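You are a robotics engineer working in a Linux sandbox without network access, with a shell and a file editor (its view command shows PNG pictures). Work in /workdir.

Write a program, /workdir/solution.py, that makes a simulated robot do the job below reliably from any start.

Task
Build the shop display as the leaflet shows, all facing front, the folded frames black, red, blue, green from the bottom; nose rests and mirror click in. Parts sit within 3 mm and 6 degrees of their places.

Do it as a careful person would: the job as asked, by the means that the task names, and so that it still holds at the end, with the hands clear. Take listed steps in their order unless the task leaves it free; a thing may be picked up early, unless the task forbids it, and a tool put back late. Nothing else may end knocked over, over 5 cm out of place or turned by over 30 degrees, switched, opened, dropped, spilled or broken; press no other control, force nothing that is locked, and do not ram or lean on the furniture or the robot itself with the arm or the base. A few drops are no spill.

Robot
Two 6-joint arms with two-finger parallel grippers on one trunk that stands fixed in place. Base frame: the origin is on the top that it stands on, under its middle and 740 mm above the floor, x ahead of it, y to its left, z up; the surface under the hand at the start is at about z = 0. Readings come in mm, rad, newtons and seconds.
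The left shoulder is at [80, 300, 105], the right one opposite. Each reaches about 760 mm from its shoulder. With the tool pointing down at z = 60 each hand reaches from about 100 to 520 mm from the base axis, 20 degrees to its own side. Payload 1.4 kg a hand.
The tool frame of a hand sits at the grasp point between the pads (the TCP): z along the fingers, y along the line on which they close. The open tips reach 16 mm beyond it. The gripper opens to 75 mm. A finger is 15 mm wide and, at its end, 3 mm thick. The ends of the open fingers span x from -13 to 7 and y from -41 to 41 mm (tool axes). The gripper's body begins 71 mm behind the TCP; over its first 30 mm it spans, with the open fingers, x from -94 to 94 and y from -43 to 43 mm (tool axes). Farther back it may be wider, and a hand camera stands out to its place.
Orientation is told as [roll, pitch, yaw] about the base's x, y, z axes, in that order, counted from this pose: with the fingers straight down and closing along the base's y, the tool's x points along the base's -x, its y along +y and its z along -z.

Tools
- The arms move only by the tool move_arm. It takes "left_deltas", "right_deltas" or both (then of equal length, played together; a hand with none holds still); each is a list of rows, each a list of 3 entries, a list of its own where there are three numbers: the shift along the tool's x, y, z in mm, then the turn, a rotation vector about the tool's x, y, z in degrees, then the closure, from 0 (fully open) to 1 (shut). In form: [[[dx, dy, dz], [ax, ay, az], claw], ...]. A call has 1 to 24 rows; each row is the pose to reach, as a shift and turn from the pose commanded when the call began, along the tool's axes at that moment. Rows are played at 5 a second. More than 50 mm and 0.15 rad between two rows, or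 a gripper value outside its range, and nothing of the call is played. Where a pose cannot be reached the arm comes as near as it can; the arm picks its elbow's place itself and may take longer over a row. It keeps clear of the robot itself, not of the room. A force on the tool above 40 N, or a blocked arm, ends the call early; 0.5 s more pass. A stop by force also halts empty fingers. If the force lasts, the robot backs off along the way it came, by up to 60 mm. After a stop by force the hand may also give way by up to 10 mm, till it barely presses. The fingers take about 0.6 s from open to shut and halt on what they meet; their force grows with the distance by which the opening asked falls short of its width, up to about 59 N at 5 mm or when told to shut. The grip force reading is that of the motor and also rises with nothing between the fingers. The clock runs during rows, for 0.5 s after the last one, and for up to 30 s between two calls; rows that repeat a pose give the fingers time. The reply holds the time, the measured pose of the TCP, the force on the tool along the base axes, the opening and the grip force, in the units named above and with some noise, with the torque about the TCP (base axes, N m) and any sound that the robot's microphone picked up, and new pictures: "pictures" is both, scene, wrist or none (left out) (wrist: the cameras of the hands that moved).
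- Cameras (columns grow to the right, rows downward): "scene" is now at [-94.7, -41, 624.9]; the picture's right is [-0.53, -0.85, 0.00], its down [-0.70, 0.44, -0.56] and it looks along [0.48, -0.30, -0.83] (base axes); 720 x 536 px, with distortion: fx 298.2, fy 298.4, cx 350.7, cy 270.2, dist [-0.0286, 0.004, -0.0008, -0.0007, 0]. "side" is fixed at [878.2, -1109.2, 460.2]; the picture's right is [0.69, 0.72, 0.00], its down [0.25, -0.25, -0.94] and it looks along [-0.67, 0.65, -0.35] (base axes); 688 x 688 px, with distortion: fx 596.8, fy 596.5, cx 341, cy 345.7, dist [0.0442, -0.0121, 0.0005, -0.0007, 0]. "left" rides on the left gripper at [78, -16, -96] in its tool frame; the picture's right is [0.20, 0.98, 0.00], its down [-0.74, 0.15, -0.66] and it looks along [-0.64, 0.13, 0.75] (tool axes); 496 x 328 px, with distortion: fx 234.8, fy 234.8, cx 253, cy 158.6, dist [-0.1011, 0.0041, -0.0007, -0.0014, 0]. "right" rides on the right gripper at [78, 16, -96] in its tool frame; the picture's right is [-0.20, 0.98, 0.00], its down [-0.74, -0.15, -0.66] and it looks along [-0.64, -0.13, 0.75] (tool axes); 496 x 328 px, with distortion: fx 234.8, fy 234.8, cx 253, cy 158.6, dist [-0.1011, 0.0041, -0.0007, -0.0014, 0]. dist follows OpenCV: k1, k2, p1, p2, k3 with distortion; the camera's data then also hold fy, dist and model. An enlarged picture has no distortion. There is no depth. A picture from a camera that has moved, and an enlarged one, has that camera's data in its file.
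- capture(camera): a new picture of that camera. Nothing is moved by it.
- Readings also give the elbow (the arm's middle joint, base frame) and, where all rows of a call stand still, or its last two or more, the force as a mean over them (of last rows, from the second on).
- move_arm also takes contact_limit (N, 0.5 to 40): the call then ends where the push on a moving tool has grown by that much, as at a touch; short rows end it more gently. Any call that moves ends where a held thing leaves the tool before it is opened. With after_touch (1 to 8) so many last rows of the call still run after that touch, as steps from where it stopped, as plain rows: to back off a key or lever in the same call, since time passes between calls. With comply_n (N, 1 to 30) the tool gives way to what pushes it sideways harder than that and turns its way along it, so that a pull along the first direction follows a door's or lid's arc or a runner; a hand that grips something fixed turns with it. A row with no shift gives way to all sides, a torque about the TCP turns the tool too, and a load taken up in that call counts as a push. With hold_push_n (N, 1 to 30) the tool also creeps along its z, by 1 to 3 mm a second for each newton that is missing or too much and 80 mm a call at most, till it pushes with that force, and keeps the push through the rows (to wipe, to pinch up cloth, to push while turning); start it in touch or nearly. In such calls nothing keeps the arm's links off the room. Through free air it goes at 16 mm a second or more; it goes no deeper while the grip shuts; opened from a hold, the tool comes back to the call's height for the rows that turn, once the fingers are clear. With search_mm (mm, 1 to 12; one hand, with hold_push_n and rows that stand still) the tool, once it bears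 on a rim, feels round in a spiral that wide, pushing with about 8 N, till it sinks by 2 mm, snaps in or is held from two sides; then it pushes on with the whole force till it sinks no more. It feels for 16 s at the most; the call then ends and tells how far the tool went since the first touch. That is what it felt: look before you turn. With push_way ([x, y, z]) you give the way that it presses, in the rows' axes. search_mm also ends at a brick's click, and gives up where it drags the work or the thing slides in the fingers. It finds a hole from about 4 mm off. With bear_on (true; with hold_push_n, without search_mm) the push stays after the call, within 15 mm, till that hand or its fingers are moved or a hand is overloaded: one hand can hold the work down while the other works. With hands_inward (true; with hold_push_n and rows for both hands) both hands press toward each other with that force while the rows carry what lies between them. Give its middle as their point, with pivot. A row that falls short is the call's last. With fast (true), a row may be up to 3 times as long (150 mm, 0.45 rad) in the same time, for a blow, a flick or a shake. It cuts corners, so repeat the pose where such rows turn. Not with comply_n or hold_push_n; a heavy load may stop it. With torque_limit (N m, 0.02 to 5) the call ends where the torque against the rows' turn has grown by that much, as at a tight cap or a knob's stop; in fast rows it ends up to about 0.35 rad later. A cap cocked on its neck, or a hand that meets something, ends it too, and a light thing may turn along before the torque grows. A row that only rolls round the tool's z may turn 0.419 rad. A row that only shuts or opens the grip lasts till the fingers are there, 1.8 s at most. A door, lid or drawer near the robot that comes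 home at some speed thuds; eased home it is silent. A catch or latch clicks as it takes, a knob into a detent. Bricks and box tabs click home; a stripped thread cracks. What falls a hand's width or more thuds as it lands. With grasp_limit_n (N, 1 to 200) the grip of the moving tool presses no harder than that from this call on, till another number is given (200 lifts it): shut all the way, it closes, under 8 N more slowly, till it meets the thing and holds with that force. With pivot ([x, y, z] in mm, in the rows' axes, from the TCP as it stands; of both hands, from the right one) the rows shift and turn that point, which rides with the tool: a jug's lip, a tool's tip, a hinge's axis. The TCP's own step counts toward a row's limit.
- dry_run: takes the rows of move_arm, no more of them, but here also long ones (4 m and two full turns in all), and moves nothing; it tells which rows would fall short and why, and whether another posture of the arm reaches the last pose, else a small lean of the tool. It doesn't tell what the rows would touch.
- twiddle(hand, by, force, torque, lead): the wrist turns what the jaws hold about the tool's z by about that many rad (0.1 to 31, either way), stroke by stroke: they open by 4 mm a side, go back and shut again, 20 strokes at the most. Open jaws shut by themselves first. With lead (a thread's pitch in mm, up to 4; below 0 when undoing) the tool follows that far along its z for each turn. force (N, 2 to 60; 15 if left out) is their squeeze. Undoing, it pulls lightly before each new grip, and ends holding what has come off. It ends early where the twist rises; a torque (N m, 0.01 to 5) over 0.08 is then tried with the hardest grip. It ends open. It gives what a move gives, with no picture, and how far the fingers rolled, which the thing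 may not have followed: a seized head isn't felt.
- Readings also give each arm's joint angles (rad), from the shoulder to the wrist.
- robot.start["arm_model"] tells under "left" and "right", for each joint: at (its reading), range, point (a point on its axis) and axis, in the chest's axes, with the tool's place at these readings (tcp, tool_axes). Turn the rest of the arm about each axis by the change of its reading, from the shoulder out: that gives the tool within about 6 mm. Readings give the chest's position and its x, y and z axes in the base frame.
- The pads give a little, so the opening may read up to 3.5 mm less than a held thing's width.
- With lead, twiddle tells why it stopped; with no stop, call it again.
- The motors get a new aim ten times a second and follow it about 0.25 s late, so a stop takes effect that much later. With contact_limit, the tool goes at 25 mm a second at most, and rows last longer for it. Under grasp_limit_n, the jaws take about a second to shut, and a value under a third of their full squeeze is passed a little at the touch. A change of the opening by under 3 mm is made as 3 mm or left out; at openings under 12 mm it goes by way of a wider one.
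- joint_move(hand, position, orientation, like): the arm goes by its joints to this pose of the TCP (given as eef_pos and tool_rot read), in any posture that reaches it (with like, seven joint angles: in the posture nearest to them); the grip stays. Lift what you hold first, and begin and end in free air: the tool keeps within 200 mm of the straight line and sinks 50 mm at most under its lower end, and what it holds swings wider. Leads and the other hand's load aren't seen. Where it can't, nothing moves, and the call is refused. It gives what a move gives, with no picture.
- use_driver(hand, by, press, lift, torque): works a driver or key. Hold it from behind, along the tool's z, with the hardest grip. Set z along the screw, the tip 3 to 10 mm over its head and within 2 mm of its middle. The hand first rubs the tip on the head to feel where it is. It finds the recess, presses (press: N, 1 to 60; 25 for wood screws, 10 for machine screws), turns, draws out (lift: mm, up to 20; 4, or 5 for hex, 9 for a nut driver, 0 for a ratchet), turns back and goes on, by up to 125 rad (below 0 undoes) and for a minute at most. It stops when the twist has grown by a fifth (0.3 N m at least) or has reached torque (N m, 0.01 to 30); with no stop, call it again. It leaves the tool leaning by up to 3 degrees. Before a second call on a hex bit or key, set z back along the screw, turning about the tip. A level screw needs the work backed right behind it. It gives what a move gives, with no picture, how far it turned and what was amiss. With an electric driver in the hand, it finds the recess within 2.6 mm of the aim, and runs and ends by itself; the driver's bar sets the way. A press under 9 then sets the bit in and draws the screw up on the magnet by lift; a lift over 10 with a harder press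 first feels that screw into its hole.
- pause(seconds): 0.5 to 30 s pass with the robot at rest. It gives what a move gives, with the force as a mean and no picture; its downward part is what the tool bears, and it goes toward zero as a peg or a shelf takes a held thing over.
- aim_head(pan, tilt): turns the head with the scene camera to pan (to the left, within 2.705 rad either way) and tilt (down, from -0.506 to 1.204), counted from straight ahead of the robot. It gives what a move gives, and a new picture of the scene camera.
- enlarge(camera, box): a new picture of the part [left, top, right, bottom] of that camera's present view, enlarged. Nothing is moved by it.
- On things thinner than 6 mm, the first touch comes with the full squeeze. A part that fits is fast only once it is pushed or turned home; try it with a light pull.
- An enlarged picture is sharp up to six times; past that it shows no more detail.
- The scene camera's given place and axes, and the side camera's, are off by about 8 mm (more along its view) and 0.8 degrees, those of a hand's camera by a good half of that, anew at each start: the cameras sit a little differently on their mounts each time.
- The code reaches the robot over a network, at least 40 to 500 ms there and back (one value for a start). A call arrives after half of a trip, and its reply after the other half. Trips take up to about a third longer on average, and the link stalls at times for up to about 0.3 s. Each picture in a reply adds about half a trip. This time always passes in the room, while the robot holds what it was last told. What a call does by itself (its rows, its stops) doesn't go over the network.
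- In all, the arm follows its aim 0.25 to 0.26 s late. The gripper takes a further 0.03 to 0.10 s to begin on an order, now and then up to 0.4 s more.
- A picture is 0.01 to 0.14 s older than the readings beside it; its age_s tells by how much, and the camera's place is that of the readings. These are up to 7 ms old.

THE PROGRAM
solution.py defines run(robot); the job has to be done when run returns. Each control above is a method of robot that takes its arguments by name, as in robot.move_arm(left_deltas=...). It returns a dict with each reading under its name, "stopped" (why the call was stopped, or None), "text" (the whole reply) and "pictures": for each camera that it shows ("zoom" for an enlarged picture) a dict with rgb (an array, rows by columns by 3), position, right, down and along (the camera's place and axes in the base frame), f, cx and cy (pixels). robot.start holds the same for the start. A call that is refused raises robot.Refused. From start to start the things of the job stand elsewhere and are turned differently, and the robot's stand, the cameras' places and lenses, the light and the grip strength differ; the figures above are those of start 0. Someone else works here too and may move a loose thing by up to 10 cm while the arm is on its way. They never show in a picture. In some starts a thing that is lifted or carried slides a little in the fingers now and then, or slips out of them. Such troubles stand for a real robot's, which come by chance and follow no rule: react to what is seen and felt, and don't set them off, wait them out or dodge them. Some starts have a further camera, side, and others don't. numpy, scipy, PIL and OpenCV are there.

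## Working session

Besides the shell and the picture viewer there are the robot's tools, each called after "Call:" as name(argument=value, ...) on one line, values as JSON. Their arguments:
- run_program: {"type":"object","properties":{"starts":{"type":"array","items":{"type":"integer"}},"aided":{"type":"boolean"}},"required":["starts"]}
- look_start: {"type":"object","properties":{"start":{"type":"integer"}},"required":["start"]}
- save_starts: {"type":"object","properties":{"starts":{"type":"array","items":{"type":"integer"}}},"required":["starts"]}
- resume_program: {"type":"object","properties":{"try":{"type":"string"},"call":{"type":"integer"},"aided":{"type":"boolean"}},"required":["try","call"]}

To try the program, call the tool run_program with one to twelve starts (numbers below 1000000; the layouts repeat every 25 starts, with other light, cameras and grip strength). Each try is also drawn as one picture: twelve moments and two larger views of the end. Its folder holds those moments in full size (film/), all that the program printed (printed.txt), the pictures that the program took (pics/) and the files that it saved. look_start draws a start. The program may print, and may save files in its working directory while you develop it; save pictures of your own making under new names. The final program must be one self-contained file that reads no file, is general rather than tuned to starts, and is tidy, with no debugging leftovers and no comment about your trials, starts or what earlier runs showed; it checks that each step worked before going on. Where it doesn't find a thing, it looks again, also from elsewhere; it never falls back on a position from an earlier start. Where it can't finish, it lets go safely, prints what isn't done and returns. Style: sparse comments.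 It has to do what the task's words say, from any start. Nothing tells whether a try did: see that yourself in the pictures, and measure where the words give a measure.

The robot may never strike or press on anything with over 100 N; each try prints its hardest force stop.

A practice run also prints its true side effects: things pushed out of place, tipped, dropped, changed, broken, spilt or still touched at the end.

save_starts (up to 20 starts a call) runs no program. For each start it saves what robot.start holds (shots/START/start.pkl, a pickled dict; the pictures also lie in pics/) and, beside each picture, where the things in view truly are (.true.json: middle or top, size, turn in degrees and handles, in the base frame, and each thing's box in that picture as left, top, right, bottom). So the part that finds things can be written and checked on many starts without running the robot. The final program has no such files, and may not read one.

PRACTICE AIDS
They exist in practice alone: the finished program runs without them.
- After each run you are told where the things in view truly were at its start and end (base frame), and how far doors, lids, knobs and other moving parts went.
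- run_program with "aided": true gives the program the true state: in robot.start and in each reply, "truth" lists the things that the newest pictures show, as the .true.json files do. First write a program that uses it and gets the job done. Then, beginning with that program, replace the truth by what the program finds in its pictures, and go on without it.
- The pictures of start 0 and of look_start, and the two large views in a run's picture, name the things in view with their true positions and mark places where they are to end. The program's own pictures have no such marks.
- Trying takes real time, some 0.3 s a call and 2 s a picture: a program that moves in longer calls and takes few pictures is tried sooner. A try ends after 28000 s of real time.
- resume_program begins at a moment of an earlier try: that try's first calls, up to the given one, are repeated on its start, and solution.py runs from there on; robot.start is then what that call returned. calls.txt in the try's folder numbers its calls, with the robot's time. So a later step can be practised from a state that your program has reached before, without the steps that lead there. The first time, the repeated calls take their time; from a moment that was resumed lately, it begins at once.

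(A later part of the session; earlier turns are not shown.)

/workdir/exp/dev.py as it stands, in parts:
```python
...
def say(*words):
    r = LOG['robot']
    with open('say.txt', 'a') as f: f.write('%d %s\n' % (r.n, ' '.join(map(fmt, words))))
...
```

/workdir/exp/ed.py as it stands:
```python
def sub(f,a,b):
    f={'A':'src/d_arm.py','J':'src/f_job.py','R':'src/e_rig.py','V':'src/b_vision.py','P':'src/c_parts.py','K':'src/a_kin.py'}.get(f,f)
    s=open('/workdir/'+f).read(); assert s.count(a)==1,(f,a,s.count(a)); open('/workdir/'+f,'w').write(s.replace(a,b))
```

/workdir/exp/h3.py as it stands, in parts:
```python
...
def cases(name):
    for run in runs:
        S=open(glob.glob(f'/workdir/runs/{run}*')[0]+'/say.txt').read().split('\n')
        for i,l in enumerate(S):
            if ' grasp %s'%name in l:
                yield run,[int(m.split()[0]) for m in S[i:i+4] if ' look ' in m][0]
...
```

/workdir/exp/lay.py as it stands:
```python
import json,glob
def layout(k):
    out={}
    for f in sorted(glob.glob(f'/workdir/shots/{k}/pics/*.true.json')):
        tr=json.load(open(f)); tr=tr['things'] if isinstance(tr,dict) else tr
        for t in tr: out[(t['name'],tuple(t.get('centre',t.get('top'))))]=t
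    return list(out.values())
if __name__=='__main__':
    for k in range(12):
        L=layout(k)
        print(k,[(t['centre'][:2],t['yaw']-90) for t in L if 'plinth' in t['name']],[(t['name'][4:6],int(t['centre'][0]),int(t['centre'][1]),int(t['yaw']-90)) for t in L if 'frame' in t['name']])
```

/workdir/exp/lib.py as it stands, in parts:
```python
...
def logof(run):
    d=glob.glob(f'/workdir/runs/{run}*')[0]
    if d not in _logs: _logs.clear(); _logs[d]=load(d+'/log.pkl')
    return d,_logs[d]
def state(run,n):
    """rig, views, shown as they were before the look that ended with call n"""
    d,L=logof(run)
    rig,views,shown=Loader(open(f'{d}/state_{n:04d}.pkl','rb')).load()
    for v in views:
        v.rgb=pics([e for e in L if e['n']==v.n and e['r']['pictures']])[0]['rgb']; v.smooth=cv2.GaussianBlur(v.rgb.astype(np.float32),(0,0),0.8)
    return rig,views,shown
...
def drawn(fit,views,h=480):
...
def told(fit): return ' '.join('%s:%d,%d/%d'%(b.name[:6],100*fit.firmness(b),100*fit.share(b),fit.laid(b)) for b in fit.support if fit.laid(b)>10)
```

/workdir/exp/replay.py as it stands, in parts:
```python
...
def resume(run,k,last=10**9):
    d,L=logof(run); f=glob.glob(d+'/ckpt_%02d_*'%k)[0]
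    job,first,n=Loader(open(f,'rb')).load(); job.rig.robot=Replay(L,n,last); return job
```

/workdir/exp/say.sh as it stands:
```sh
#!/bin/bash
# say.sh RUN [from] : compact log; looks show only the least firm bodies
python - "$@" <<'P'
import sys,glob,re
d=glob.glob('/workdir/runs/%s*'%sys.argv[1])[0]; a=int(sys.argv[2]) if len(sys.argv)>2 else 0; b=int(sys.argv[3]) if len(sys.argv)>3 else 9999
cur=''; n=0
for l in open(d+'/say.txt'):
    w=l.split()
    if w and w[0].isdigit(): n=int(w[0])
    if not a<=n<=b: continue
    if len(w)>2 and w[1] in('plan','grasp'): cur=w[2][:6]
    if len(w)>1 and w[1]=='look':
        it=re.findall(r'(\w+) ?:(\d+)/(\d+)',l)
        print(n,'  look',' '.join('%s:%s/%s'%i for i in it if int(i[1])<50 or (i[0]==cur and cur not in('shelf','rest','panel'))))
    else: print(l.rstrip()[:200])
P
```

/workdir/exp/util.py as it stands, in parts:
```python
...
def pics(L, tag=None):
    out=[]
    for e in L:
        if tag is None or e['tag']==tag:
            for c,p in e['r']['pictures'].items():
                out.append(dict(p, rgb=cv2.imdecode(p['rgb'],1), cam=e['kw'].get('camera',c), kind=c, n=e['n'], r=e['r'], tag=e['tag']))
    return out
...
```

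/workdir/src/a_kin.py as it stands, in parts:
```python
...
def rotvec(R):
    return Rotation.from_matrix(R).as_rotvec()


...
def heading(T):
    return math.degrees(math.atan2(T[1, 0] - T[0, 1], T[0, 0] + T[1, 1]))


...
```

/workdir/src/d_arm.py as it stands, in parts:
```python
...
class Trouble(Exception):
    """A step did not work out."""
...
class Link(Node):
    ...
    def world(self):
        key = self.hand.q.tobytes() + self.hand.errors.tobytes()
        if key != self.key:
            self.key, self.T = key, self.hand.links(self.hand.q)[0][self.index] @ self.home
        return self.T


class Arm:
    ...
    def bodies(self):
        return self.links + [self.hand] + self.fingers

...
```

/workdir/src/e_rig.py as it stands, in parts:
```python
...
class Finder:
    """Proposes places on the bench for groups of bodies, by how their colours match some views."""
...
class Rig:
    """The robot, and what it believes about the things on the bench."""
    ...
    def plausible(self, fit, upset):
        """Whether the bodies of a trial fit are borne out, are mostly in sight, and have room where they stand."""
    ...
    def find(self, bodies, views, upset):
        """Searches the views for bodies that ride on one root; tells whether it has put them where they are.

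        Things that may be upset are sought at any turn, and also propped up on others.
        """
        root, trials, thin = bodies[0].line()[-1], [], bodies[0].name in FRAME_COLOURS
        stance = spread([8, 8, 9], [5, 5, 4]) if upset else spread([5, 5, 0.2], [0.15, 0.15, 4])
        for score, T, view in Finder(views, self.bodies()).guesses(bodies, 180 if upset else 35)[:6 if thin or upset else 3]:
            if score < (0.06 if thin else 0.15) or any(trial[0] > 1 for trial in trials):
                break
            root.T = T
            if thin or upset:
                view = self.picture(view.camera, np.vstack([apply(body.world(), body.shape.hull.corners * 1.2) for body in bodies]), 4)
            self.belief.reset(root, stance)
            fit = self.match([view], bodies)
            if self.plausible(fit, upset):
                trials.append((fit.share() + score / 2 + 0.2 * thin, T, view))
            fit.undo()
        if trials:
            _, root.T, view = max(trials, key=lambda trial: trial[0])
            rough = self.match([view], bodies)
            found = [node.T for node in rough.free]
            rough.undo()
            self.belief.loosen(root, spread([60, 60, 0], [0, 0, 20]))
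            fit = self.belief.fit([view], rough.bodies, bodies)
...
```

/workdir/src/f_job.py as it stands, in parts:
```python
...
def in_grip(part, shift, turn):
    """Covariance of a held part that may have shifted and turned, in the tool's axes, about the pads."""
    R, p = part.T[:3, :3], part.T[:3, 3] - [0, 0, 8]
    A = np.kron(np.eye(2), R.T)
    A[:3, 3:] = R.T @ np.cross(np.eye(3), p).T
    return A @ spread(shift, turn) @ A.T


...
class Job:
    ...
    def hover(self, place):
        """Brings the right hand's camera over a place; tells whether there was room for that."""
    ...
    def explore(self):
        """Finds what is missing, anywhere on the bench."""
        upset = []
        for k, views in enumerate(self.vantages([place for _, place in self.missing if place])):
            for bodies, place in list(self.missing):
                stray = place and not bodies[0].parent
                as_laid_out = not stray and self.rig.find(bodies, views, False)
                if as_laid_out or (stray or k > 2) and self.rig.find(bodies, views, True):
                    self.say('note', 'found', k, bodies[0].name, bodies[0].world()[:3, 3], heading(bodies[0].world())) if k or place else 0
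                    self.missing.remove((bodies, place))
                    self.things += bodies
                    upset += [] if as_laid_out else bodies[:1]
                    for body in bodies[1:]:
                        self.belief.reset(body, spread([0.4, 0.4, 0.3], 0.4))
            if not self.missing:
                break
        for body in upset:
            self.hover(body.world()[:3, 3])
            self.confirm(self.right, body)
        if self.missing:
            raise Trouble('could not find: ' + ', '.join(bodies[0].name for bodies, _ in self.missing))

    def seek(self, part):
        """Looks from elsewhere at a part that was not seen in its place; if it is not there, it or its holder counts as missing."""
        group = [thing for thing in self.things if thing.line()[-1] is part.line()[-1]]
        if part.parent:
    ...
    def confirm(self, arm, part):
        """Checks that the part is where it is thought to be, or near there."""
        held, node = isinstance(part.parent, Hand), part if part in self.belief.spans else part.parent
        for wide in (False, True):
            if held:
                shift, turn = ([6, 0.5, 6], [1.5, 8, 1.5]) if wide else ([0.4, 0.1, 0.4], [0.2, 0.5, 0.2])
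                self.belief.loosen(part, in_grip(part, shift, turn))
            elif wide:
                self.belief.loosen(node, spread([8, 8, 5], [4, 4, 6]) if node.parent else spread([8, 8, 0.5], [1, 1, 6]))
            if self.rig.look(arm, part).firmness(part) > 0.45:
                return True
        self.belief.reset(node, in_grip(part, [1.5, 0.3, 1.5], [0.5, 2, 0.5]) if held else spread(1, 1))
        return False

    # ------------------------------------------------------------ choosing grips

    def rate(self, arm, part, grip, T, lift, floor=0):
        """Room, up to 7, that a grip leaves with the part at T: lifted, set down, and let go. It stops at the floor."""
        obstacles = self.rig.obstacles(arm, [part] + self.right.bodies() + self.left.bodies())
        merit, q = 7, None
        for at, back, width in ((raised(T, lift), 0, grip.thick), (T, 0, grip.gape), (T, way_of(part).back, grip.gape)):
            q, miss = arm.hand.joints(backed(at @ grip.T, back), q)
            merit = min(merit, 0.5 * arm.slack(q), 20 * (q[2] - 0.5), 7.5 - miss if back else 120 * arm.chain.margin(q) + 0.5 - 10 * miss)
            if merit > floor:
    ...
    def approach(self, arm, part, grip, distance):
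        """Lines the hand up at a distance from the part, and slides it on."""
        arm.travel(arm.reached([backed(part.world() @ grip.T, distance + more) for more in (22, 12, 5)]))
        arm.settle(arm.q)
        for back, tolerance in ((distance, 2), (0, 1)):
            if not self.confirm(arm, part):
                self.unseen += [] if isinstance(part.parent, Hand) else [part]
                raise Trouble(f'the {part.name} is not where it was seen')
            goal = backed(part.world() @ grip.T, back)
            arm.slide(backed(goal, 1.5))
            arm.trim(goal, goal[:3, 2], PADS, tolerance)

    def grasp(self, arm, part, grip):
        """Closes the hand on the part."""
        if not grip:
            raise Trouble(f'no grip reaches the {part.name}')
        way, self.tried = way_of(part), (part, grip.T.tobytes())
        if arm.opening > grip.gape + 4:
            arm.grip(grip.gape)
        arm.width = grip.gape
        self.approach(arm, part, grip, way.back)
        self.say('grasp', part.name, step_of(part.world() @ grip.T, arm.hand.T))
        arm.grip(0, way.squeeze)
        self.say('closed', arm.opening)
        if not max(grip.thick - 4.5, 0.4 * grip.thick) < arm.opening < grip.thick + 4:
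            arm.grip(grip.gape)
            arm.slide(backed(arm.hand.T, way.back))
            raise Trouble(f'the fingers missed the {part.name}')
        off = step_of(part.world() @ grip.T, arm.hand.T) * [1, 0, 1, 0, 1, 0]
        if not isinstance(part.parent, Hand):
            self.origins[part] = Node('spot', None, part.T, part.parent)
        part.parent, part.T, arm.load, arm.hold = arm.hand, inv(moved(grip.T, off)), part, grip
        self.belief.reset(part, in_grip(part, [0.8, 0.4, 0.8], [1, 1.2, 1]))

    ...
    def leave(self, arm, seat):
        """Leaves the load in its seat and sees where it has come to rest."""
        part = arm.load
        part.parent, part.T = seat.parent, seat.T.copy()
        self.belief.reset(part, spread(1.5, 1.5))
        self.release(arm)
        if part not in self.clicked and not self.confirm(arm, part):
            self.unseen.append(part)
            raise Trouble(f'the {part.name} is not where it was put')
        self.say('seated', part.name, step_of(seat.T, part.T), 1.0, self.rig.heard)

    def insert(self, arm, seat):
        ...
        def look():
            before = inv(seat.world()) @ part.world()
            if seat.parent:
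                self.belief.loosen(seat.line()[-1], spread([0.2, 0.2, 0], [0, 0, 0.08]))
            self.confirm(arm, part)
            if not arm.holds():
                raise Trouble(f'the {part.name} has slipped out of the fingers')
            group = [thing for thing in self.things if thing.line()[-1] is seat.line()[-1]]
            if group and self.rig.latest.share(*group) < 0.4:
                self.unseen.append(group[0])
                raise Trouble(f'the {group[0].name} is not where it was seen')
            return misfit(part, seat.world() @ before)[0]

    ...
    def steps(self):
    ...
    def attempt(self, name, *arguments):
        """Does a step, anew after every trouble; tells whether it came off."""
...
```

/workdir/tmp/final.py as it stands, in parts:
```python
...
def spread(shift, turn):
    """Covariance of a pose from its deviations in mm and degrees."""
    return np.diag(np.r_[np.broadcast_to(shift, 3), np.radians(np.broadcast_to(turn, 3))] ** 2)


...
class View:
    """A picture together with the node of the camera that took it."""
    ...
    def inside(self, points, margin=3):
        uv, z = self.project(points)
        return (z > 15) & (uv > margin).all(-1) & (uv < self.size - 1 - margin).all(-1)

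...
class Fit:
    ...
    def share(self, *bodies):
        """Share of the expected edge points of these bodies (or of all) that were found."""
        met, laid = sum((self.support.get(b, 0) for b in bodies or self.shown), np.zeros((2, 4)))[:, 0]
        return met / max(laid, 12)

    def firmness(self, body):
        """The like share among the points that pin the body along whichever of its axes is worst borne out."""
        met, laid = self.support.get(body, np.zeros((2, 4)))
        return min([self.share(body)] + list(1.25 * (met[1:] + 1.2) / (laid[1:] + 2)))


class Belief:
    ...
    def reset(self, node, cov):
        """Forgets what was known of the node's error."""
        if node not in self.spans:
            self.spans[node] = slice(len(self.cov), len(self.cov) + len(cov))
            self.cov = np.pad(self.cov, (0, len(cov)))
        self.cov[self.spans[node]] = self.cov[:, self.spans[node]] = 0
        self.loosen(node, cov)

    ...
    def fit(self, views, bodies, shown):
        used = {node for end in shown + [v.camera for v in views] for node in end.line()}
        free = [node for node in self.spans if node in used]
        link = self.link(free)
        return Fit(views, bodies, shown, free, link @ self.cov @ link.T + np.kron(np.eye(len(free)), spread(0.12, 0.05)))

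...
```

View /workdir/tmp/m.png

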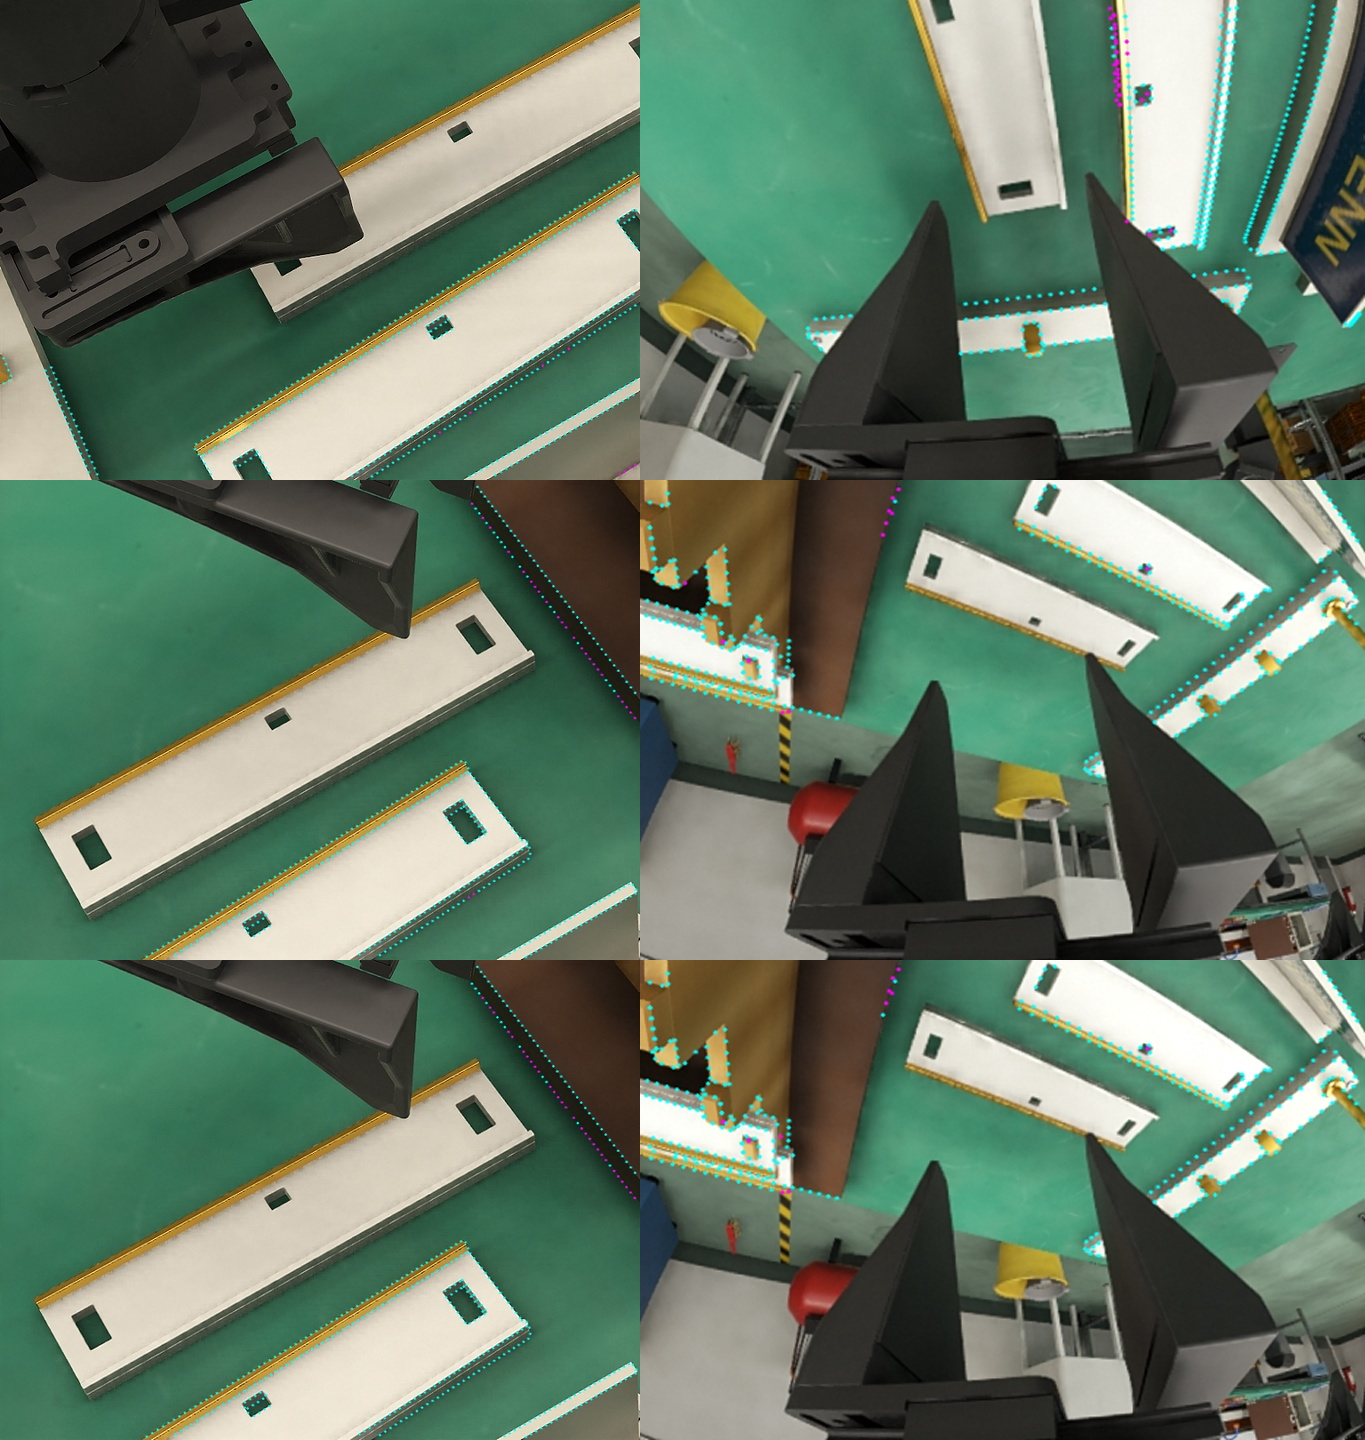

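```bash
cd /workdir; exp/say.sh 040_start166 340 403; echo ....; exp/say.sh 040_start166 696 814; echo ....; sed -n '/^561 == 15/,/^628/p' runs/040_start169/say.txt; sed -n 355,362p runs/040_start166/calls.txt | cut -c1-250
```

```text
340 seated rest [0.0 0.0 0.0 | 0.0 0.0 0.0] 1.00 snap
340 == 9 install rest 1
340 plan rest 7.00 [202.63  95.25  13.52]
347   look 
355   look 
357 grasp rest [-0.7 0.1 -0.4 | 0.6 0.1 0.1]
358 trouble the right arm was stopped: stopped in row 2 (right hand): the force on the tool passed its limit at 40 N (the readings are from after the stop); the commanded pose is now the measured one
361 plan rest 7.00 [202.56  95.29  13.55]
367   look 
372   look 
373 grasp rest [-0.3 0.2 -0.2 | 0.2 -0.2 0.1]
374 closed 9.90
379   look 
379 held [-0.1 0.1 -0.6 | -0.2 0.2 0.2]
386   look 
392   look 
394 hover 0 [0. 0.] [-0.3 -0.2 -0.3 | -0.5 0.2 -0.8] [0.26 0.31 0.3 ]
395 dipped [-0.57  0.36 -3.83] [-1.9  0.9 -0.7]
396 lowered [0.5 -0.6 1.6 | 0.0 -0.1 -0.1] [1.9 0.3 3.3]
397 press 14 [ 347.64 -350.41   97.66] [-2.7  0.4 -0.9]
398 press 20 [ 347.74 -350.28   97.65] [-2.   0.  -0.2]
399 press 26 [ 347.7  -350.49   97.64] [-1.8 -0.4 -1.8]
400 press 32 [ 347.61 -350.05   96.42] [-1.1 -0.2 -0.8] snap
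403 seated rest [0.0 0.0 0.0 | 0.0 0.0 0.0] 1.00 snap
403 == 10 install rest 2
403 plan rest 6.00 [397.88  97.47  13.36]
....
696   look 
696 seated green [0.5 0.2 -0.3 | -0.0 -0.1 -0.0] 1.00
696 == 18 install header 0
701   look 
705   look 
710 grasp header [-0.3 0.2 0.4 | 0.0 0.9 0.2]
711 closed 2.90
715   look header:78/475 header:89/217 plinth:25/12
715 held [0.2 0.8 0.9 | 1.0 -0.3 0.2]
725   look header:95/272
729   look header:94/262
735 grasp header [0.3 -0.6 -0.1 | 0.6 -0.1 -0.1]
736 closed 3.10
742 trouble no clear way for the left arm
749   look header:83/152
758   look header:80/94
767 hover 0 [0. 0.] [1.2 -0.4 0.1 | 0.2 0.2 -0.1] [0.49 0.67 0.66]
770 dipped [  0.3   -0.25 -11.56] [-0.1  2.5 -1. ]
775   look header:92/155
784   look header:92/128
790 hover 0 [0. 0.] [1.9 0.5 1.8 | 0.1 0.3 -0.1] [0.46 0.5  0.67]
791 dipped [ 1.22 -0.32 -0.  ] [ 0.1 -0.9  2.3]
802   look header:91/154
807   look header:91/154
807 hover 0 [0. 0.] [-0.8 0.3 -0.2 | 0.2 -0.1 -0.5] [0.39 0.44 0.63]
808 dipped [ 0.73 -0.45 -0.29] [-0.2  1.5  0.6]
814   look header:95/135
814 seated header [0.2 -0.7 -0.4 | -0.0 -0.4 -0.1] 1.00
814 == 19 install mirror 0
814 plan mirror 7.00 [138.26  92.91  13.64]
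....
561 == 15 stage 1
561 later red 0.50
561 relay 6.88 [ 215. -130.    0.] 90.00
567   look 1.9s panel:100/17 black:86/204 green:84/216 red:73/212 blue:80/18 rack:23/47
572   look 1.8s panel:100/17 black:85/201 green:83/218 red:73/223 blue:86/16 rack:25/42
577 grasp red [-0.2 0.7 -0.7 | -0.2 -0.4 0.5]
578 closed 14.80
583   look 0.9s rack:47/22 black:86/143 green:82/219 red:73/173 blue:73/14
583 held [0.2 -0.1 -1.4 | 0.5 0.5 -0.3]
590   look 1.4s plinth:70/77 header:100/31 header:99/325 strip:81/48 panel:85/52 shelf:78/21 shelf:90/14 shelf:84/30 red:80/46
591 hover 0 [0. 0.] [-1.4 1.5 -2.3 | -0.2 -0.1 0.2] [2.55 2.43 0.48]
594 dipped [-0.42 -0.34 -0.86] [-1.7 -2.8  4. ]
601   look 1.3s header:96/91 header:64/220 plinth:58/37 panel:88/38 shelf:76/19
605   look 1.4s header:96/88 header:63/226 plinth:58/37 panel:84/37 shelf:76/20
605 lost sight red
605 trouble the red is not where it was put
623 note found 1 red [ 214.08 -129.4    -0.32] 90.18
628   look 1.7s plinth:81/168 header:99/102 header:98/118 red:88/591 strip:100/67 mirror:92/29 panel:95/51 shelf:100/14 shelf:94/12 shelf:96/71
355 666.6 s enlarge
356 669.8 s move_arm
357 672.0 s move_arm
358 672.9 s move_arm
359 674.4 s pause
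360 675.3 s joint_move
361 677.7 s move_arm
362 682.3 s move_arm
```

```bash
cd /workdir/exp; ls; sed -n 212,218p ../runs/040_start167/calls.txt; cat > t167.py <<'E'
from lib import *
run='040_start167'
rig,views,shown=state(run,212)
d,L=logof(run)
ps=[(e['n'],pics([e])[0]) for e in L if 212<e['n']<=217 and e['r']['pictures']]
print([n for n,_ in ps])
cv2.imwrite('/workdir/tmp/m.png',np.hstack([p['rgb'] for n,p in ps[-3:]])[:,:,::-1])
E
python t167.py
```

```text
F.json
G.json
aims.py
b1.py
ba.py
c1.py
c2.py
c3.py
chk.py
common.py
d1.py
d2.py
dev.py
e1.py
e2.py
e3.py
e4.py
e5.py
e6.py
ed.py
f1.py
f2.py
fr.py
g1.py
g2.py
g3.py
g4.py
g5.py
g6.pkl
g6.py
g7.pkl
g7.py
h1.py
h2.py
h3.py
h4.py
h5.py
h6.py
h7.py
h8.py
hd1.py
hd2.py
k1.pkl
k1.py
k2.py
k3.py
lay.py
lib.py
lk.py
m1.py
m2.py
m3.py
m4.py
p1.py
p10.py
p11.py
p12.py
p13.py
p14.py
p2.py
p3.py
p4.py
p5.py
p6.py
p7.py
p8.py
p9.py
q1.py
q2.py
r1.py
r2.py
r3.py
r4.py
r5.py
r6.py
replay.py
s1.py
s17.py
s18.py
s18b.py
s18c.py
s18d.py
s18e.py
s22.py
say.sh
side6.pkl
sl.py
sum.py
t1.py
t2.py
tail.py
tamp.py
tr.py
u1.py
util.py
v6.py
v7.py
vis.py
w1.py
w2.py
x1.py
x2.py
y1.py
y2.py
y3.py
212 387.2 s capture
213 390.6 s pause
214 390.6 s enlarge
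215 390.8 s enlarge
216 390.9 s enlarge
217 401.4 s enlarge
218 405.2 s move_arm
[214, 215, 216, 217]
```

View /workdir/tmp/m.png

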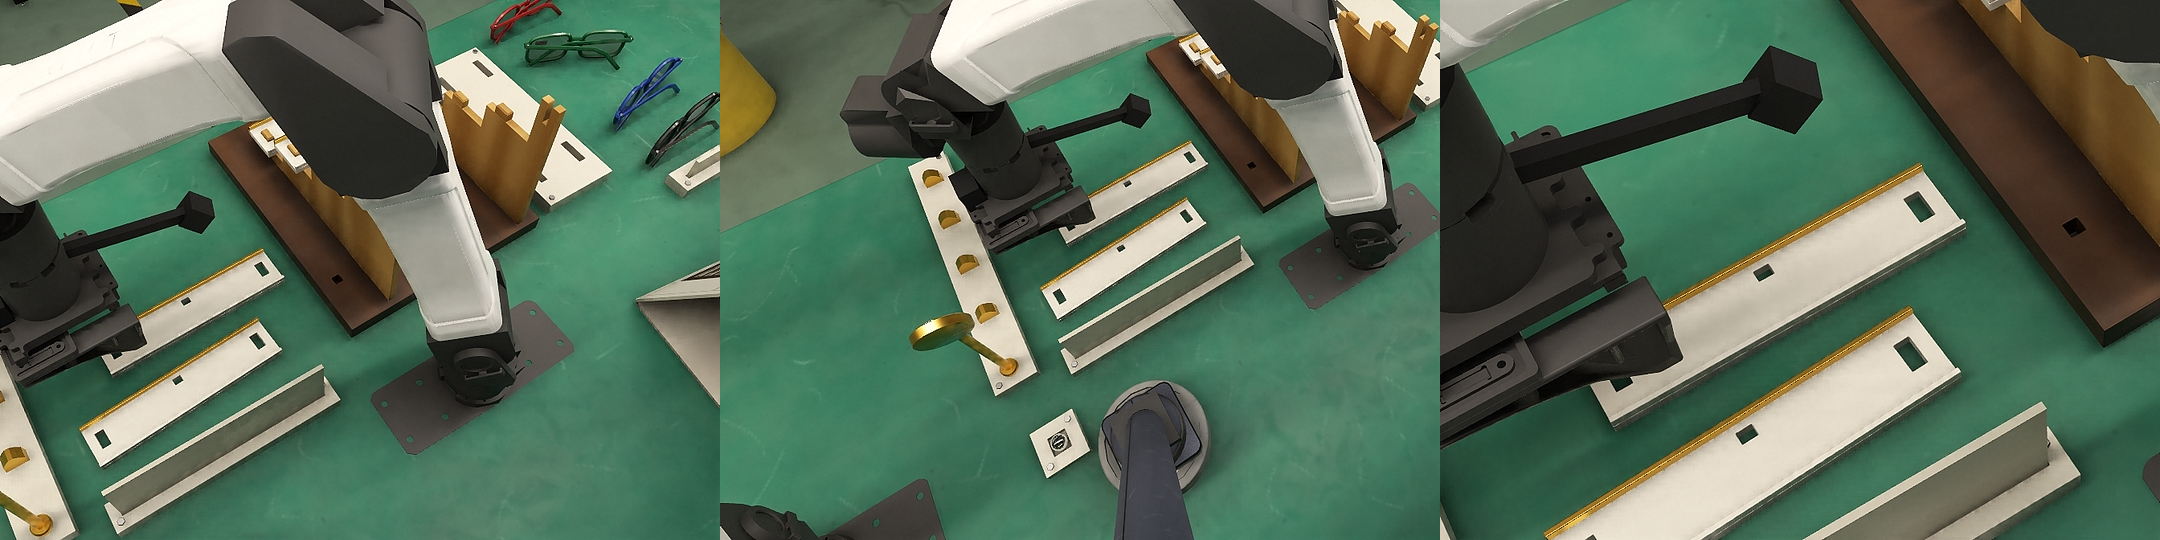

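```bash
cd /workdir/exp; cat replay.py; cat util.py; cat y3.py | head -60
```

```text
from lib import *
class Done(Exception): pass
class Replay:
    class Refused(Exception): pass
    def __init__(s,L,n,last=10**9): s.L={e['n']:e for e in L if e['name']!='aims'}; s.n=n; s.last=last
    def __getattr__(s,name):
        def call(**kw):
            s.n+=1
            if s.n>s.last or s.n not in s.L: raise Done
            e=s.L[s.n]
            if e['name']!=name or (name=='enlarge' and np.abs(np.subtract(kw['box'],e['kw']['box'])).max()>3): print('DIVERGED',s.n,name,kw.get('box'),e['name'],e['kw'].get('box')); raise Done
            return dict(e['r'],pictures={c:dict(p,rgb=cv2.imdecode(p['rgb'],1)) for c,p in e['r']['pictures'].items()})
        return call
def resume(run,k,last=10**9):
    d,L=logof(run); f=glob.glob(d+'/ckpt_%02d_*'%k)[0]
    job,first,n=Loader(open(f,'rb')).load(); job.rig.robot=Replay(L,n,last); return job
import sys; sys.path.insert(0,'/workdir/src')
from a_kin import *
import pickle, glob
np.set_printoptions(precision=2, suppress=True, linewidth=200)
def load(run):
    path = glob.glob(f'/workdir/runs/{run:03d}_*/log.pkl')[0] if isinstance(run,int) else run
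    out=[]
    for part in sorted(glob.glob(path+'*')):
      with open(part,'rb') as f:
        while True:
            try: out.append(pickle.load(f))
            except (EOFError, pickle.UnpicklingError): break
    return out
def pics(L, tag=None):
    out=[]
    for e in L:
        if tag is None or e['tag']==tag:
            for c,p in e['r']['pictures'].items():
                out.append(dict(p, rgb=cv2.imdecode(p['rgb'],1), cam=e['kw'].get('camera',c), kind=c, n=e['n'], r=e['r'], tag=e['tag']))
    return out
def montage(ims, cols, path='/workdir/tmp/m.png', labels=None, scale=1):
    ims=[cv2.resize(i,None,fx=scale,fy=scale,interpolation=cv2.INTER_AREA if scale<1 else cv2.INTER_CUBIC) if scale!=1 else i.copy() for i in ims]
    H=max(i.shape[0] for i in ims);W=max(i.shape[1] for i in ims)
    ims=[cv2.copyMakeBorder(i,0,H-i.shape[0],0,W-i.shape[1],0) for i in ims]
    if labels:
        for i,l in zip(ims,labels): cv2.putText(i,str(l),(4,14),0,0.45,(255,255,0),1)
    while len(ims)%cols: ims.append(np.zeros_like(ims[0]))
    cv2.imwrite(path,np.vstack([np.hstack(ims[k:k+cols]) for k in range(0,len(ims),cols)])[:,:,::-1])
def show(P, cols, **kw):
    montage([p['rgb'] for p in P], cols, labels=[p['n'] for p in P], **kw)
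def scatter(series, xr, yr, w=330, h=260, title=''):
    im=np.full((h,w,3),255,np.uint8)
    X=lambda x:int((x-xr[0])/(xr[1]-xr[0])*(w-1)); Y=lambda y:int((yr[1]-y)/(yr[1]-yr[0])*(h-1))
    def ticks(r):
        s=10**np.floor(np.log10((r[1]-r[0])/3)); s=s*(5 if (r[1]-r[0])/s>20 else 2 if (r[1]-r[0])/s>10 else 1)
        return np.arange(np.ceil(r[0]/s)*s,r[1],s)
    for t in ticks(xr): cv2.line(im,(X(t),0),(X(t),h),(220,220,220) if t else (120,120,120),1); cv2.putText(im,'%g'%t,(X(t),h-3),0,0.3,(0,0,0))
    for t in ticks(yr): cv2.line(im,(0,Y(t)),(w,Y(t)),(220,220,220) if t else (120,120,120),1); cv2.putText(im,'%g'%t,(0,Y(t)),0,0.3,(0,0,0))
    for (x,y),c in zip(series,[(255,0,0),(0,160,0),(0,0,255),(200,0,200),(0,170,170),(0,0,0)]):
        for a,b in zip(x,y): cv2.circle(im,(X(a),Y(b)),2,c,-1)
    cv2.putText(im,title,(30,12),0,0.4,(0,0,0))
    return im
from y2 import *
# where do upper-arm axis and base lie in the tool frame at the limit?
base=arm.chain.point[0]*[1,1,0]
def geo(q):
    links,T=arm.hand.links(q)
    U=links[1]@arm.links[1].home
    return inv(T),apply(U,base+[20,0,105]),apply(U,base+[20,0,369])
def seg(p,a,b):
    t=np.clip((p-a)@(b-a)/((b-a)@(b-a)),0,1); return np.linalg.norm(p-a-t*(b-a)),t
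rows=[]
for q,lim,w in D:
    if not lim: continue
    Ti,a,b=geo(q); a,b=apply(Ti,a),apply(Ti,b)
    d,t=seg(np.array([88,-18,-110.]),a,b)
    d2,t2=seg(np.array([0,0,10.]),a,b)
    d3,t3=seg(np.array([0,0,-72.]),a,b)
    rows.append((d,t,d2,t2,d3,t3,inv(Ti)[2,3],q))
for r in sorted(rows,key=lambda r:r[0])[:70]: print('cam %.0f t%.2f  tip %.0f t%.2f  body %.0f t%.2f  z%.0f'%r[:7],r[7][1:])
```

```bash
cd /workdir/exp; cat > t167.py <<'E'
from replay import *
Job.say=lambda s,*w: print(*w)
run='040_start167'
job=resume(run,6,217)
_pl=Rig.plausible
def pl(self,fit,upset):
    r=_pl(self,fit,upset); b=fit.shown[0]
    print('  trial',b.world()[:3,3],np.degrees(rotvec(b.world()[:3,:3])),told(fit),r, fit.support[b].round(1).tolist()); 
    cv2.imwrite('/workdir/tmp/m.png',drawn(fit,fit.views,700)[:,:,::-1]); return r
Rig.plausible=pl
_g=Finder.guesses
def g(self,bodies,turn):
    r=_g(self,bodies,turn)
    for s,T,v in r[:8]: print('guess %.2f'%s,T[:3,3],'%.0f'%heading(T))
    return r
Finder.guesses=g
try: job.attempt('install','shelf',2)
except Done: pass
E
python t167.py
```

```text
plan shelf 7.0 [262.33 -38.44   0.08]
trouble the shelf is not where it was seen
trouble: the shelf is not where it was seen
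guess 0.92 [ 268.  -123.5    0. ] 4
guess 0.91 [ 268. -101.    0.] 4
guess 0.87 [ 268. -101.    0.] -178
guess 0.71 [ 263.5 -128.     0. ] 174
guess 0.69 [124.  -42.5   0. ] -178
guess 0.67 [191.5 -56.    0. ] -174
guess 0.66 [124. -83.   0.] 0
guess 0.66 [124. -83.   0.] 178
  trial [ 269.89 -120.11   -5.49] [ 0.58 -0.69  2.35] shelf:49,83/166 True [[139.0, 100.6, 4.6, 34.3], [167.0, 115.0, 12.7, 40.0]]
note found 0 shelf [ 270.13 -119.66   -5.6 ] 2.1816845387162935
```

```bash
cd /workdir/exp; grep -l "explore\|\.find(" *.py; cat f2.py | head -50; grep -h "note found" ../runs/03[5-9]*/say.txt ../runs/040*/say.txt | grep -v "black\|red\|blue\|green" | wc -l; grep -l "not where\|left the tool" ../runs/03[7-9]*/say.txt ../runs/040*/say.txt
```

```text
d1.py
g5.py
g7.py
h7.py
h8.py
from ba import *
import ba
def finger_shape(g,sign):
    S=[(g['z0'],g['b0'],g['f0'],g['i0'],g['o0']),(g['z1'],g['b1'],g['f1'],g['i1'],g['o1']),(g['z2'],g['b2'],g['f2'],g['i2'],g['o2']),(g['z3'],g['b3'],g['f3'],g['i3'],g['o3'])]
    R=[[(b,sign*i,z),(f,sign*i,z),(f,sign*o,z),(b,sign*o,z)] for z,b,f,i,o in S]
    return Shape([Solid(a,b,FINGER) for a,b in zip(R,R[1:])])
G.update(z0=16,b0=-6,f0=6,i0=0,o0=2.6,z1=0,b1=-20,f1=6.5,i1=0,o1=4.8,z2=-14,b2=-35,f2=7,i2=.6,o2=7,z3=-50,b3=-72,f3=7,i3=2.6,o3=21.5)
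BUILD['fp']=lambda g:finger_shape(g,1); BUILD['fm']=lambda g:finger_shape(g,-1)
def read(r,s): return pose(r[s+'_eef_pos'], Rotation.from_euler('xyz', r[s+'_tool_rot']).as_matrix() @ DOWN)
sets=[]
def add(mount,T,op,pictures,plinth):
    hand=Node('hand',None,T)
    F=[mk('fp',[0,op/2,0],parent=hand),mk('fm',[0,-op/2,0],parent=hand)]
    F.append(Node('body',Shape([block(-100,12,-70,70,-80,-50,UNKNOWN)]),parent=hand))
    sets.append((mount,hand,F,pictures,plinth))
L=load(6); P=pics(L,'fingers'); M={}
for p in P:
    if p['kind']!='zoom':
        s=p['kind']; T=read(p['r'],s); op=p['r'][s+'_opening']
        if s not in M: M[s]=Node(s,None,inv(T)@camera_pose(p),cov=spread(4,.45))
        cur=[]; add(M[s],T,op,cur,mk('plinth',[316,-324,20]))
        base=camera_pose(p)
    cur.append((p,inv(base)@camera_pose(p)))
for k in range(1,12):
    st=pickle.load(open(f'/workdir/shots/{k}/start.pkl','rb'))
    tr=json.load(open(glob.glob(f'/workdir/shots/{k}/pics/*scene.true.json')[0]))
    tr=tr['things'] if isinstance(tr,dict) else tr
    pl=[t for t in tr if 'plinth' in t['name']][0]
    for s in ('right','left'):
        p=st['pictures'][s]; T=read(st,s)
        m=Node(s+str(k),None,inv(T)@camera_pose(p),cov=spread(4,.45))
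        add(m,T,st[s+'_opening'],[(p,np.eye(4))],mk('plinth',[300,-330,20]))
mounts=list(dict.fromkeys(s[0] for s in sets)); T0={m:m.T.copy() for m in mounts}
def fit_of(s):
    mount,hand,F,pictures,pl=s
    mount.parent=hand
    V=[View(p,Node('z',None,D,mount)) for p,D in pictures]
    f=Fit(V,F+[pl],F[:2],[mount]); f.start=[T0[mount]]
    return f
for m in mounts:
    s=[s for s in sets if s[0] is m][0]
    f=fit_of(s); f.search(f.views[:1]); f.refine(8,4,f.views[:1]); f.refine(8,5)
params='b0 i0 o0 b1 i1 o1 z1 b2 i2 o2 z2 b3 i3 o3 f1 f2 f3'.split()
for it in range(7):
    n=6*len(mounts); H=np.zeros((n+len(params),)*2); gv=np.zeros(len(H)); rr=[]
    for s in sets:
        f=fit_of(s); keep=s[0].T.copy(); f.refine(6 if it<4 else 3,4); s[0].T=keep
        J=np.vstack([m.jacobian(f.free) for m in f.marks])
        r=np.concatenate([m.found for m in f.marks]); w=np.concatenate([m.weight>0.003 for m in f.marks])/(1+(r/(2 if it<4 else 1))**2)**2
        A=np.zeros((len(r),len(H))); k=mounts.index(s[0]); A[:,6*k:6*k+6]=J
17
../runs/037_start108/say.txt
../runs/037_start132/say.txt
../runs/038_start15/say.txt
../runs/038_start16/say.txt
../runs/038_start18/say.txt
../runs/038_start21/say.txt
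../runs/038_start22/say.txt
../runs/038_start23/say.txt
../runs/039_start150/say.txt
../runs/039_start151/say.txt
../runs/039_start152/say.txt
../runs/039_start160/say.txt
../runs/040_start164/say.txt
../runs/040_start167/say.txt
../runs/040_start169/say.txt
```

```bash
cd /workdir/exp; cat g7.py; echo ------; cat h8.py; echo -----; cat d1.py; ls ../shots | wc -l
```

```text
from replay import *
import time
d,L=logof('032_start52')
for ns in ((151,152,153),(156,157,158,159),(163,164,165,166)):
    job=ckpt('032_start52'); rig=job.rig
    at(rig,L,ns[0])
    V=[View(p,rig.head if p['cam']=='scene' else rig.right.camera) for p in pics([e for e in L if e['n'] in ns])]
    rig.picture=lambda cam,pts,most:max([v for v in V if v.camera is cam],key=lambda v:v.inside(pts).mean())
    def match(views,shown,wide=False):
        fit=Rig.match(rig,views,shown,wide); b=shown[0]
        print('   ',views[0].camera.name,told(fit),b.T[:3,3],np.degrees(rotvec(b.T[:3,:3])),flush=True)
        return fit
    rig.match=match
    t=time.time(); print(rig.find(job.missing[0],V,True),time.time()-t)
print([ (t['name'],t['centre'],t.get('yaw')) for t in [e for e in L if e['n']==157 and e['name']!='aims'][0]['r']['truth'] if 'shelf' in t['name']])
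------
from replay import *
import sys,time
_p=Rig.plausible
def pl(s,fit,upset):
    r=_p(s,fit,upset); bodies,view=fit.shown,fit.views[0]
    if fit.share()>0.45: print('%s%s:%d(%d,%d)'%('+' if r else '-',bodies[0].name[:4],100*fit.share(),*bodies[0].world()[:2,3]),end=' ')
    return r
Rig.plausible=pl
for run in sys.argv[1:]:
    d,L=logof(run); t=time.time()
    robot=Replay(L,0); robot.start=Rep(L).start
    job=Job(robot); job.expect(*job.steps()[0][1:]) if 0 else job.expect('strip','plinth','rack','header','plate',*['shelf']*4)
    print(run[4:],end=' ')
    try: job.explore()
    except Done: pass
    print(len(job.missing),'%.0fs'%(time.time()-t),flush=True)
-----
from lib import *
import time,sys
from lay import layout
for k in map(int,sys.argv[1:]):
    L=load(f'/workdir/runs/007_start{k}/log.pkl'); rig=Rig(Rep(L))
    print(k,[(t['name'][-12:-4],*map(int,t['centre'][:2]),int(t['yaw']-90)) for t in layout(k) if any(w in t['name'] for w in('frame','shelf','plinth'))])
    V=[View(p,rig.head) for p in pics(L,'A')]
    for n in ['strip','plinth','rack','shelf','shelf','shelf','shelf','header','plate']+(['red','blue','green','black'] if 1 else []):
        t=time.time(); B=rig.find(n,Finder(V,rig.bodies()))
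        print('  ',n,'%.1fs'%(time.time()-t),B and B[0].world()[:3,3])
    f=rig.match(V,rig.things); rig.belief.accept(f)
    print(' '.join('%s %.2f %s;'%(b.name,f.share(b),b.world()[:2,3].round(0)) for b in rig.things))
    montage([overlay(v,f) for v in V],2)
12
```

```bash
cd /workdir/exp; python - <<'E'
from ed import sub
sub('R', "or any(trial[0] > 1 for trial in trials):", "or any(trial[0] > 1.1 for trial in trials):")
sub('R', "trials.append((fit.share() + score / 2 + 0.2 * thin, T, view))", "trials.append((min(fit.share(), fit.firmness(bodies[0])) + score / 2 + 0.3 * thin, T, view))")
sub('J', '''        for body in upset:
            self.hover(body.world()[:3, 3])
            self.confirm(self.right, body)
        if self.missing:
            raise Trouble('could not find: ' + ', '.join(bodies[0].name for bodies, _ in self.missing))
''', '''        if self.missing:
            raise Trouble('could not find: ' + ', '.join(bodies[0].name for bodies, _ in self.missing))
        for body in upset:
            self.hover(body.world()[:3, 3])
            self.verify(self.right, body)
''')
sub('J', '''        self.belief.reset(node, in_grip(part, [1.5, 0.3, 1.5], [0.5, 2, 0.5]) if held else spread(1, 1))
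        return False
''', '''        self.belief.reset(node, in_grip(part, [1.5, 0.3, 1.5], [0.5, 2, 0.5]) if held else spread(1, 1))
        return False

    def doubt(self, part, trouble):
        """Breaks off the step; the part will be sought anew, unless a hand holds it."""
        self.unseen += [] if isinstance(part.parent, Hand) else [part]
        raise Trouble(trouble)

    def verify(self, arm, part):
        if not self.confirm(arm, part):
            self.doubt(part, f'the {part.name} is not where it should be')
''')
sub('J', '''            if not self.confirm(arm, part):
                self.unseen += [] if isinstance(part.parent, Hand) else [part]
                raise Trouble(f'the {part.name} is not where it was seen')
''', '''            self.verify(arm, part)
''')
sub('J', '''            raise Trouble(f'no grip reaches the {part.name}')
''', '''            self.doubt(part, f'no grip reaches the {part.name}')
''')
sub('J', '''        if part not in self.clicked and not self.confirm(arm, part):
            self.unseen.append(part)
            raise Trouble(f'the {part.name} is not where it was put')
''', '''        if part not in self.clicked:
            self.verify(arm, part)
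''')
sub('J', '''                self.unseen.append(group[0])
                raise Trouble(f'the {group[0].name} is not where it was seen')
''', '''                self.doubt(group[0], f'the {group[0].name} is not where it should be')
''')
E
cat > rf.py <<'E'
"""Replays every re-find of a stray part in the logged runs with the present code."""
from replay import *
import re,sys,time
Job.say=lambda s,*w: None
for f in sys.argv[1:]:
    run=f
    d,L=logof(run); step=None; cases=[]
    for l in open(d+'/say.txt'):
        w=l.split()
        if len(w)>2 and w[1]=='==': step=int(w[2]); first=True
        if len(w)>2 and w[1]=='trouble' and first:
            cases.append((step,int(w[0]))); first=False
    for step,n in cases:
        later=[l for l in open(d+'/say.txt') if 'note found' in l and n<int(l.split()[0])<n+45]
        if not later: continue
        print('##',run,step,n,later[0].strip())
        job=resume(run,step,int(later[0].split()[0])); rig=job.rig; R=rig.robot
        _find=Rig.find
        def find(bodies,views,upset):
            pool=list(views); keep=rig.picture
            def picture(cam,pts,most):
                e=R.L.get(R.n+1)
                if e and e['name']=='enlarge' and R.n<R.last:
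                    R.n+=1; p=pics([e])[0]; pool.append(View(p,rig.head if p['cam']=='scene' else rig.right.camera))
                return max([v for v in pool if v.camera is cam],key=lambda v:v.inside(pts).mean()+v.f[0]*1e-5)
            rig.picture=picture
            def pl(fit,upset):
                r=Rig.plausible(rig,fit,upset); b=fit.shown[0]
                print('    trial',b.world()[:3,3],np.degrees(rotvec(b.world()[:3,:3])),told(fit),r,flush=True); return r
            rig.plausible=pl
            r=_find(rig,bodies,views,upset); del rig.picture, rig.plausible
            print('  ->',r,bodies[0].name,bodies[0].world()[:3,3],flush=True)
            return r
        rig.find=find
        try: job.attempt(*job.steps()[step])
        except Done: pass
E
(python rf.py 040_start167 040_start164 040_start169 039_start150 > ../tmp/rf1.txt 2>&1 &  python rf.py 039_start151 039_start152 039_start160  > ../tmp/rf2.txt 2>&1; wait); cat ../tmp/rf1.txt ../tmp/rf2.txt | cut -c1-200
```

```text
## 040_start167 6 212 217 note found 0 shelf [ 270.13 -119.66   -5.6 ] 2.18
trouble: the shelf is not where it should be
    trial [ 269.89 -120.11   -5.49] [ 0.58 -0.69  2.35] shelf:49,83/166 True
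    trial [ 266.36 -100.55   -0.27] [-0.53  0.07  1.74] shelf:98,98/251 True
  -> True shelf [ 266.21 -100.56   -0.28]
## 040_start164 5 176 185 note found 0 shelf [ 378.93 -121.15    0.11] -2.87
trouble: the right arm was stopped: stopped in row 7 (right hand): the held thing left the tool; the commanded pose is now the measured one
    trial [ 379.02 -120.68    0.17] [-0.16 -0.09 -2.74] shelf:84,84/231 True
  -> True shelf [ 378.93 -121.15    0.11]
## 040_start169 15 605 623 note found 1 red [ 214.08 -129.4    -0.32] 90.18
Traceback (most recent call last):
  File "/workdir/exp/rf.py", line 35, in <module>
    try: job.attempt(*job.steps()[step])
         ~~~~~~~~~~~^^^^^^^^^^^^^^^^^^^^
  File "/workdir/src/f_job.py", line 653, in attempt
    getattr(self, name)(*arguments)
    ~~~~~~~~~~~~~~~~~~~^^^^^^^^^^^^
  File "/workdir/src/f_job.py", line 578, in stage
    self.shift(part, rating, merit + 0.7)
    ~~~~~~~~~~^^^^^^^^^^^^^^^^^^^^^^^^^^^
  File "/workdir/src/f_job.py", line 480, in shift
    self.set_down(arm, spot)
    ~~~~~~~~~~~~~^^^^^^^^^^^
  File "/workdir/src/f_job.py", line 471, in set_down
    self.insert(arm, spot)
    ~~~~~~~~~~~^^^^^^^^^^^
  File "/workdir/src/f_job.py", line 401, in insert
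    self.say('hover', lean, offset, step_of(T, arm.hand.T), self.belief.doubt(part, seat))
                                                            ^^^^^^^^^^^^^^^^^
AttributeError: 'Belief' object has no attribute 'doubt'
## 039_start151 2 45 60 note found 0 plinth [ 245.14 -328.37   19.97] -0.28
trouble: the plinth is not where it should be
    trial [ 245.34 -327.74   19.96] [-0.04  0.04 -0.22] plinth:100,100/170 True
  -> True plinth [ 245.15 -328.37   19.97]
## 039_start151 7 329 338 note found 0 shelf [192.45 -74.12   0.21] 2.97
trouble: the right arm was stopped: stopped in row 5 (right hand): the held thing left the tool; the commanded pose is now the measured one
    trial [192.41 -74.12   0.23] [-0.41 -0.04  2.99] shelf:90,90/291 True
  -> True shelf [192.45 -74.12   0.21]
## 039_start152 7 252 282 note found 2 shelf [282.98 -70.39  -0.29] 7.04
trouble: the shelf is not where it should be
    trial [123.45 -79.84   0.31] [-0.6   0.2   0.69] shelf:5,8/61 False
    trial [120.81 -80.23  -0.5 ] [ -0.33  -0.2  179.74] shelf:29,29/205 False
    trial [ 122.4  -113.88    1.4 ] [-0.58 -0.28  0.97] shelf:1,1/98 False
    trial [123.22 -48.84   1.35] [ 1.36 -0.39 -1.11] shelf:4,12/70 False
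    trial [218.49  96.61   2.27] [ -1.46   1.43 -89.78] shelf:56,56/66 False
    trial [120.71 -47.85  -0.46] [   0.12    1.2  -179.89] shelf:9,11/176 False
  -> False shelf [119.5 -42.5   0. ]
    trial [ 123.11 -114.53    1.89] [ 0.48  0.1  -0.67] shelf:2,2/90 False
    trial [ 295.91 -119.51   -8.73] [-0.26 -2.47  7.32] shelf:6,43/189 False
    trial [121.67 -99.65  -2.88] [ -1.22  -0.92 179.86] shelf:26,26/188 False
    trial [348.02  96.57  -1.28] [ -0.8    0.61 -90.09] shelf:86,100/40 False
    trial [218.78  96.63   2.42] [ -0.69   1.53 -89.89] shelf:58,58/70 False
    trial [346.46  95.01  -2.34] [-1.22  3.12 89.84] shelf:76,100/53 False
  -> False shelf [349.   92.5   0. ]
    trial [283.27 -70.29  -0.33] [-0.5  -0.26  7.05] shelf:96,96/242 True
  -> True shelf [282.98 -70.39  -0.29]
## 039_start160 6 209 214 note found 0 shelf [ 266.98 -114.55   -0.03] 2.97
trouble: the shelf is not where it should be
    trial [ 266.44 -114.23    0.32] [-0.32  0.1   3.14] shelf:98,98/247 True
  -> True shelf [ 266.98 -114.55   -0.03]
```

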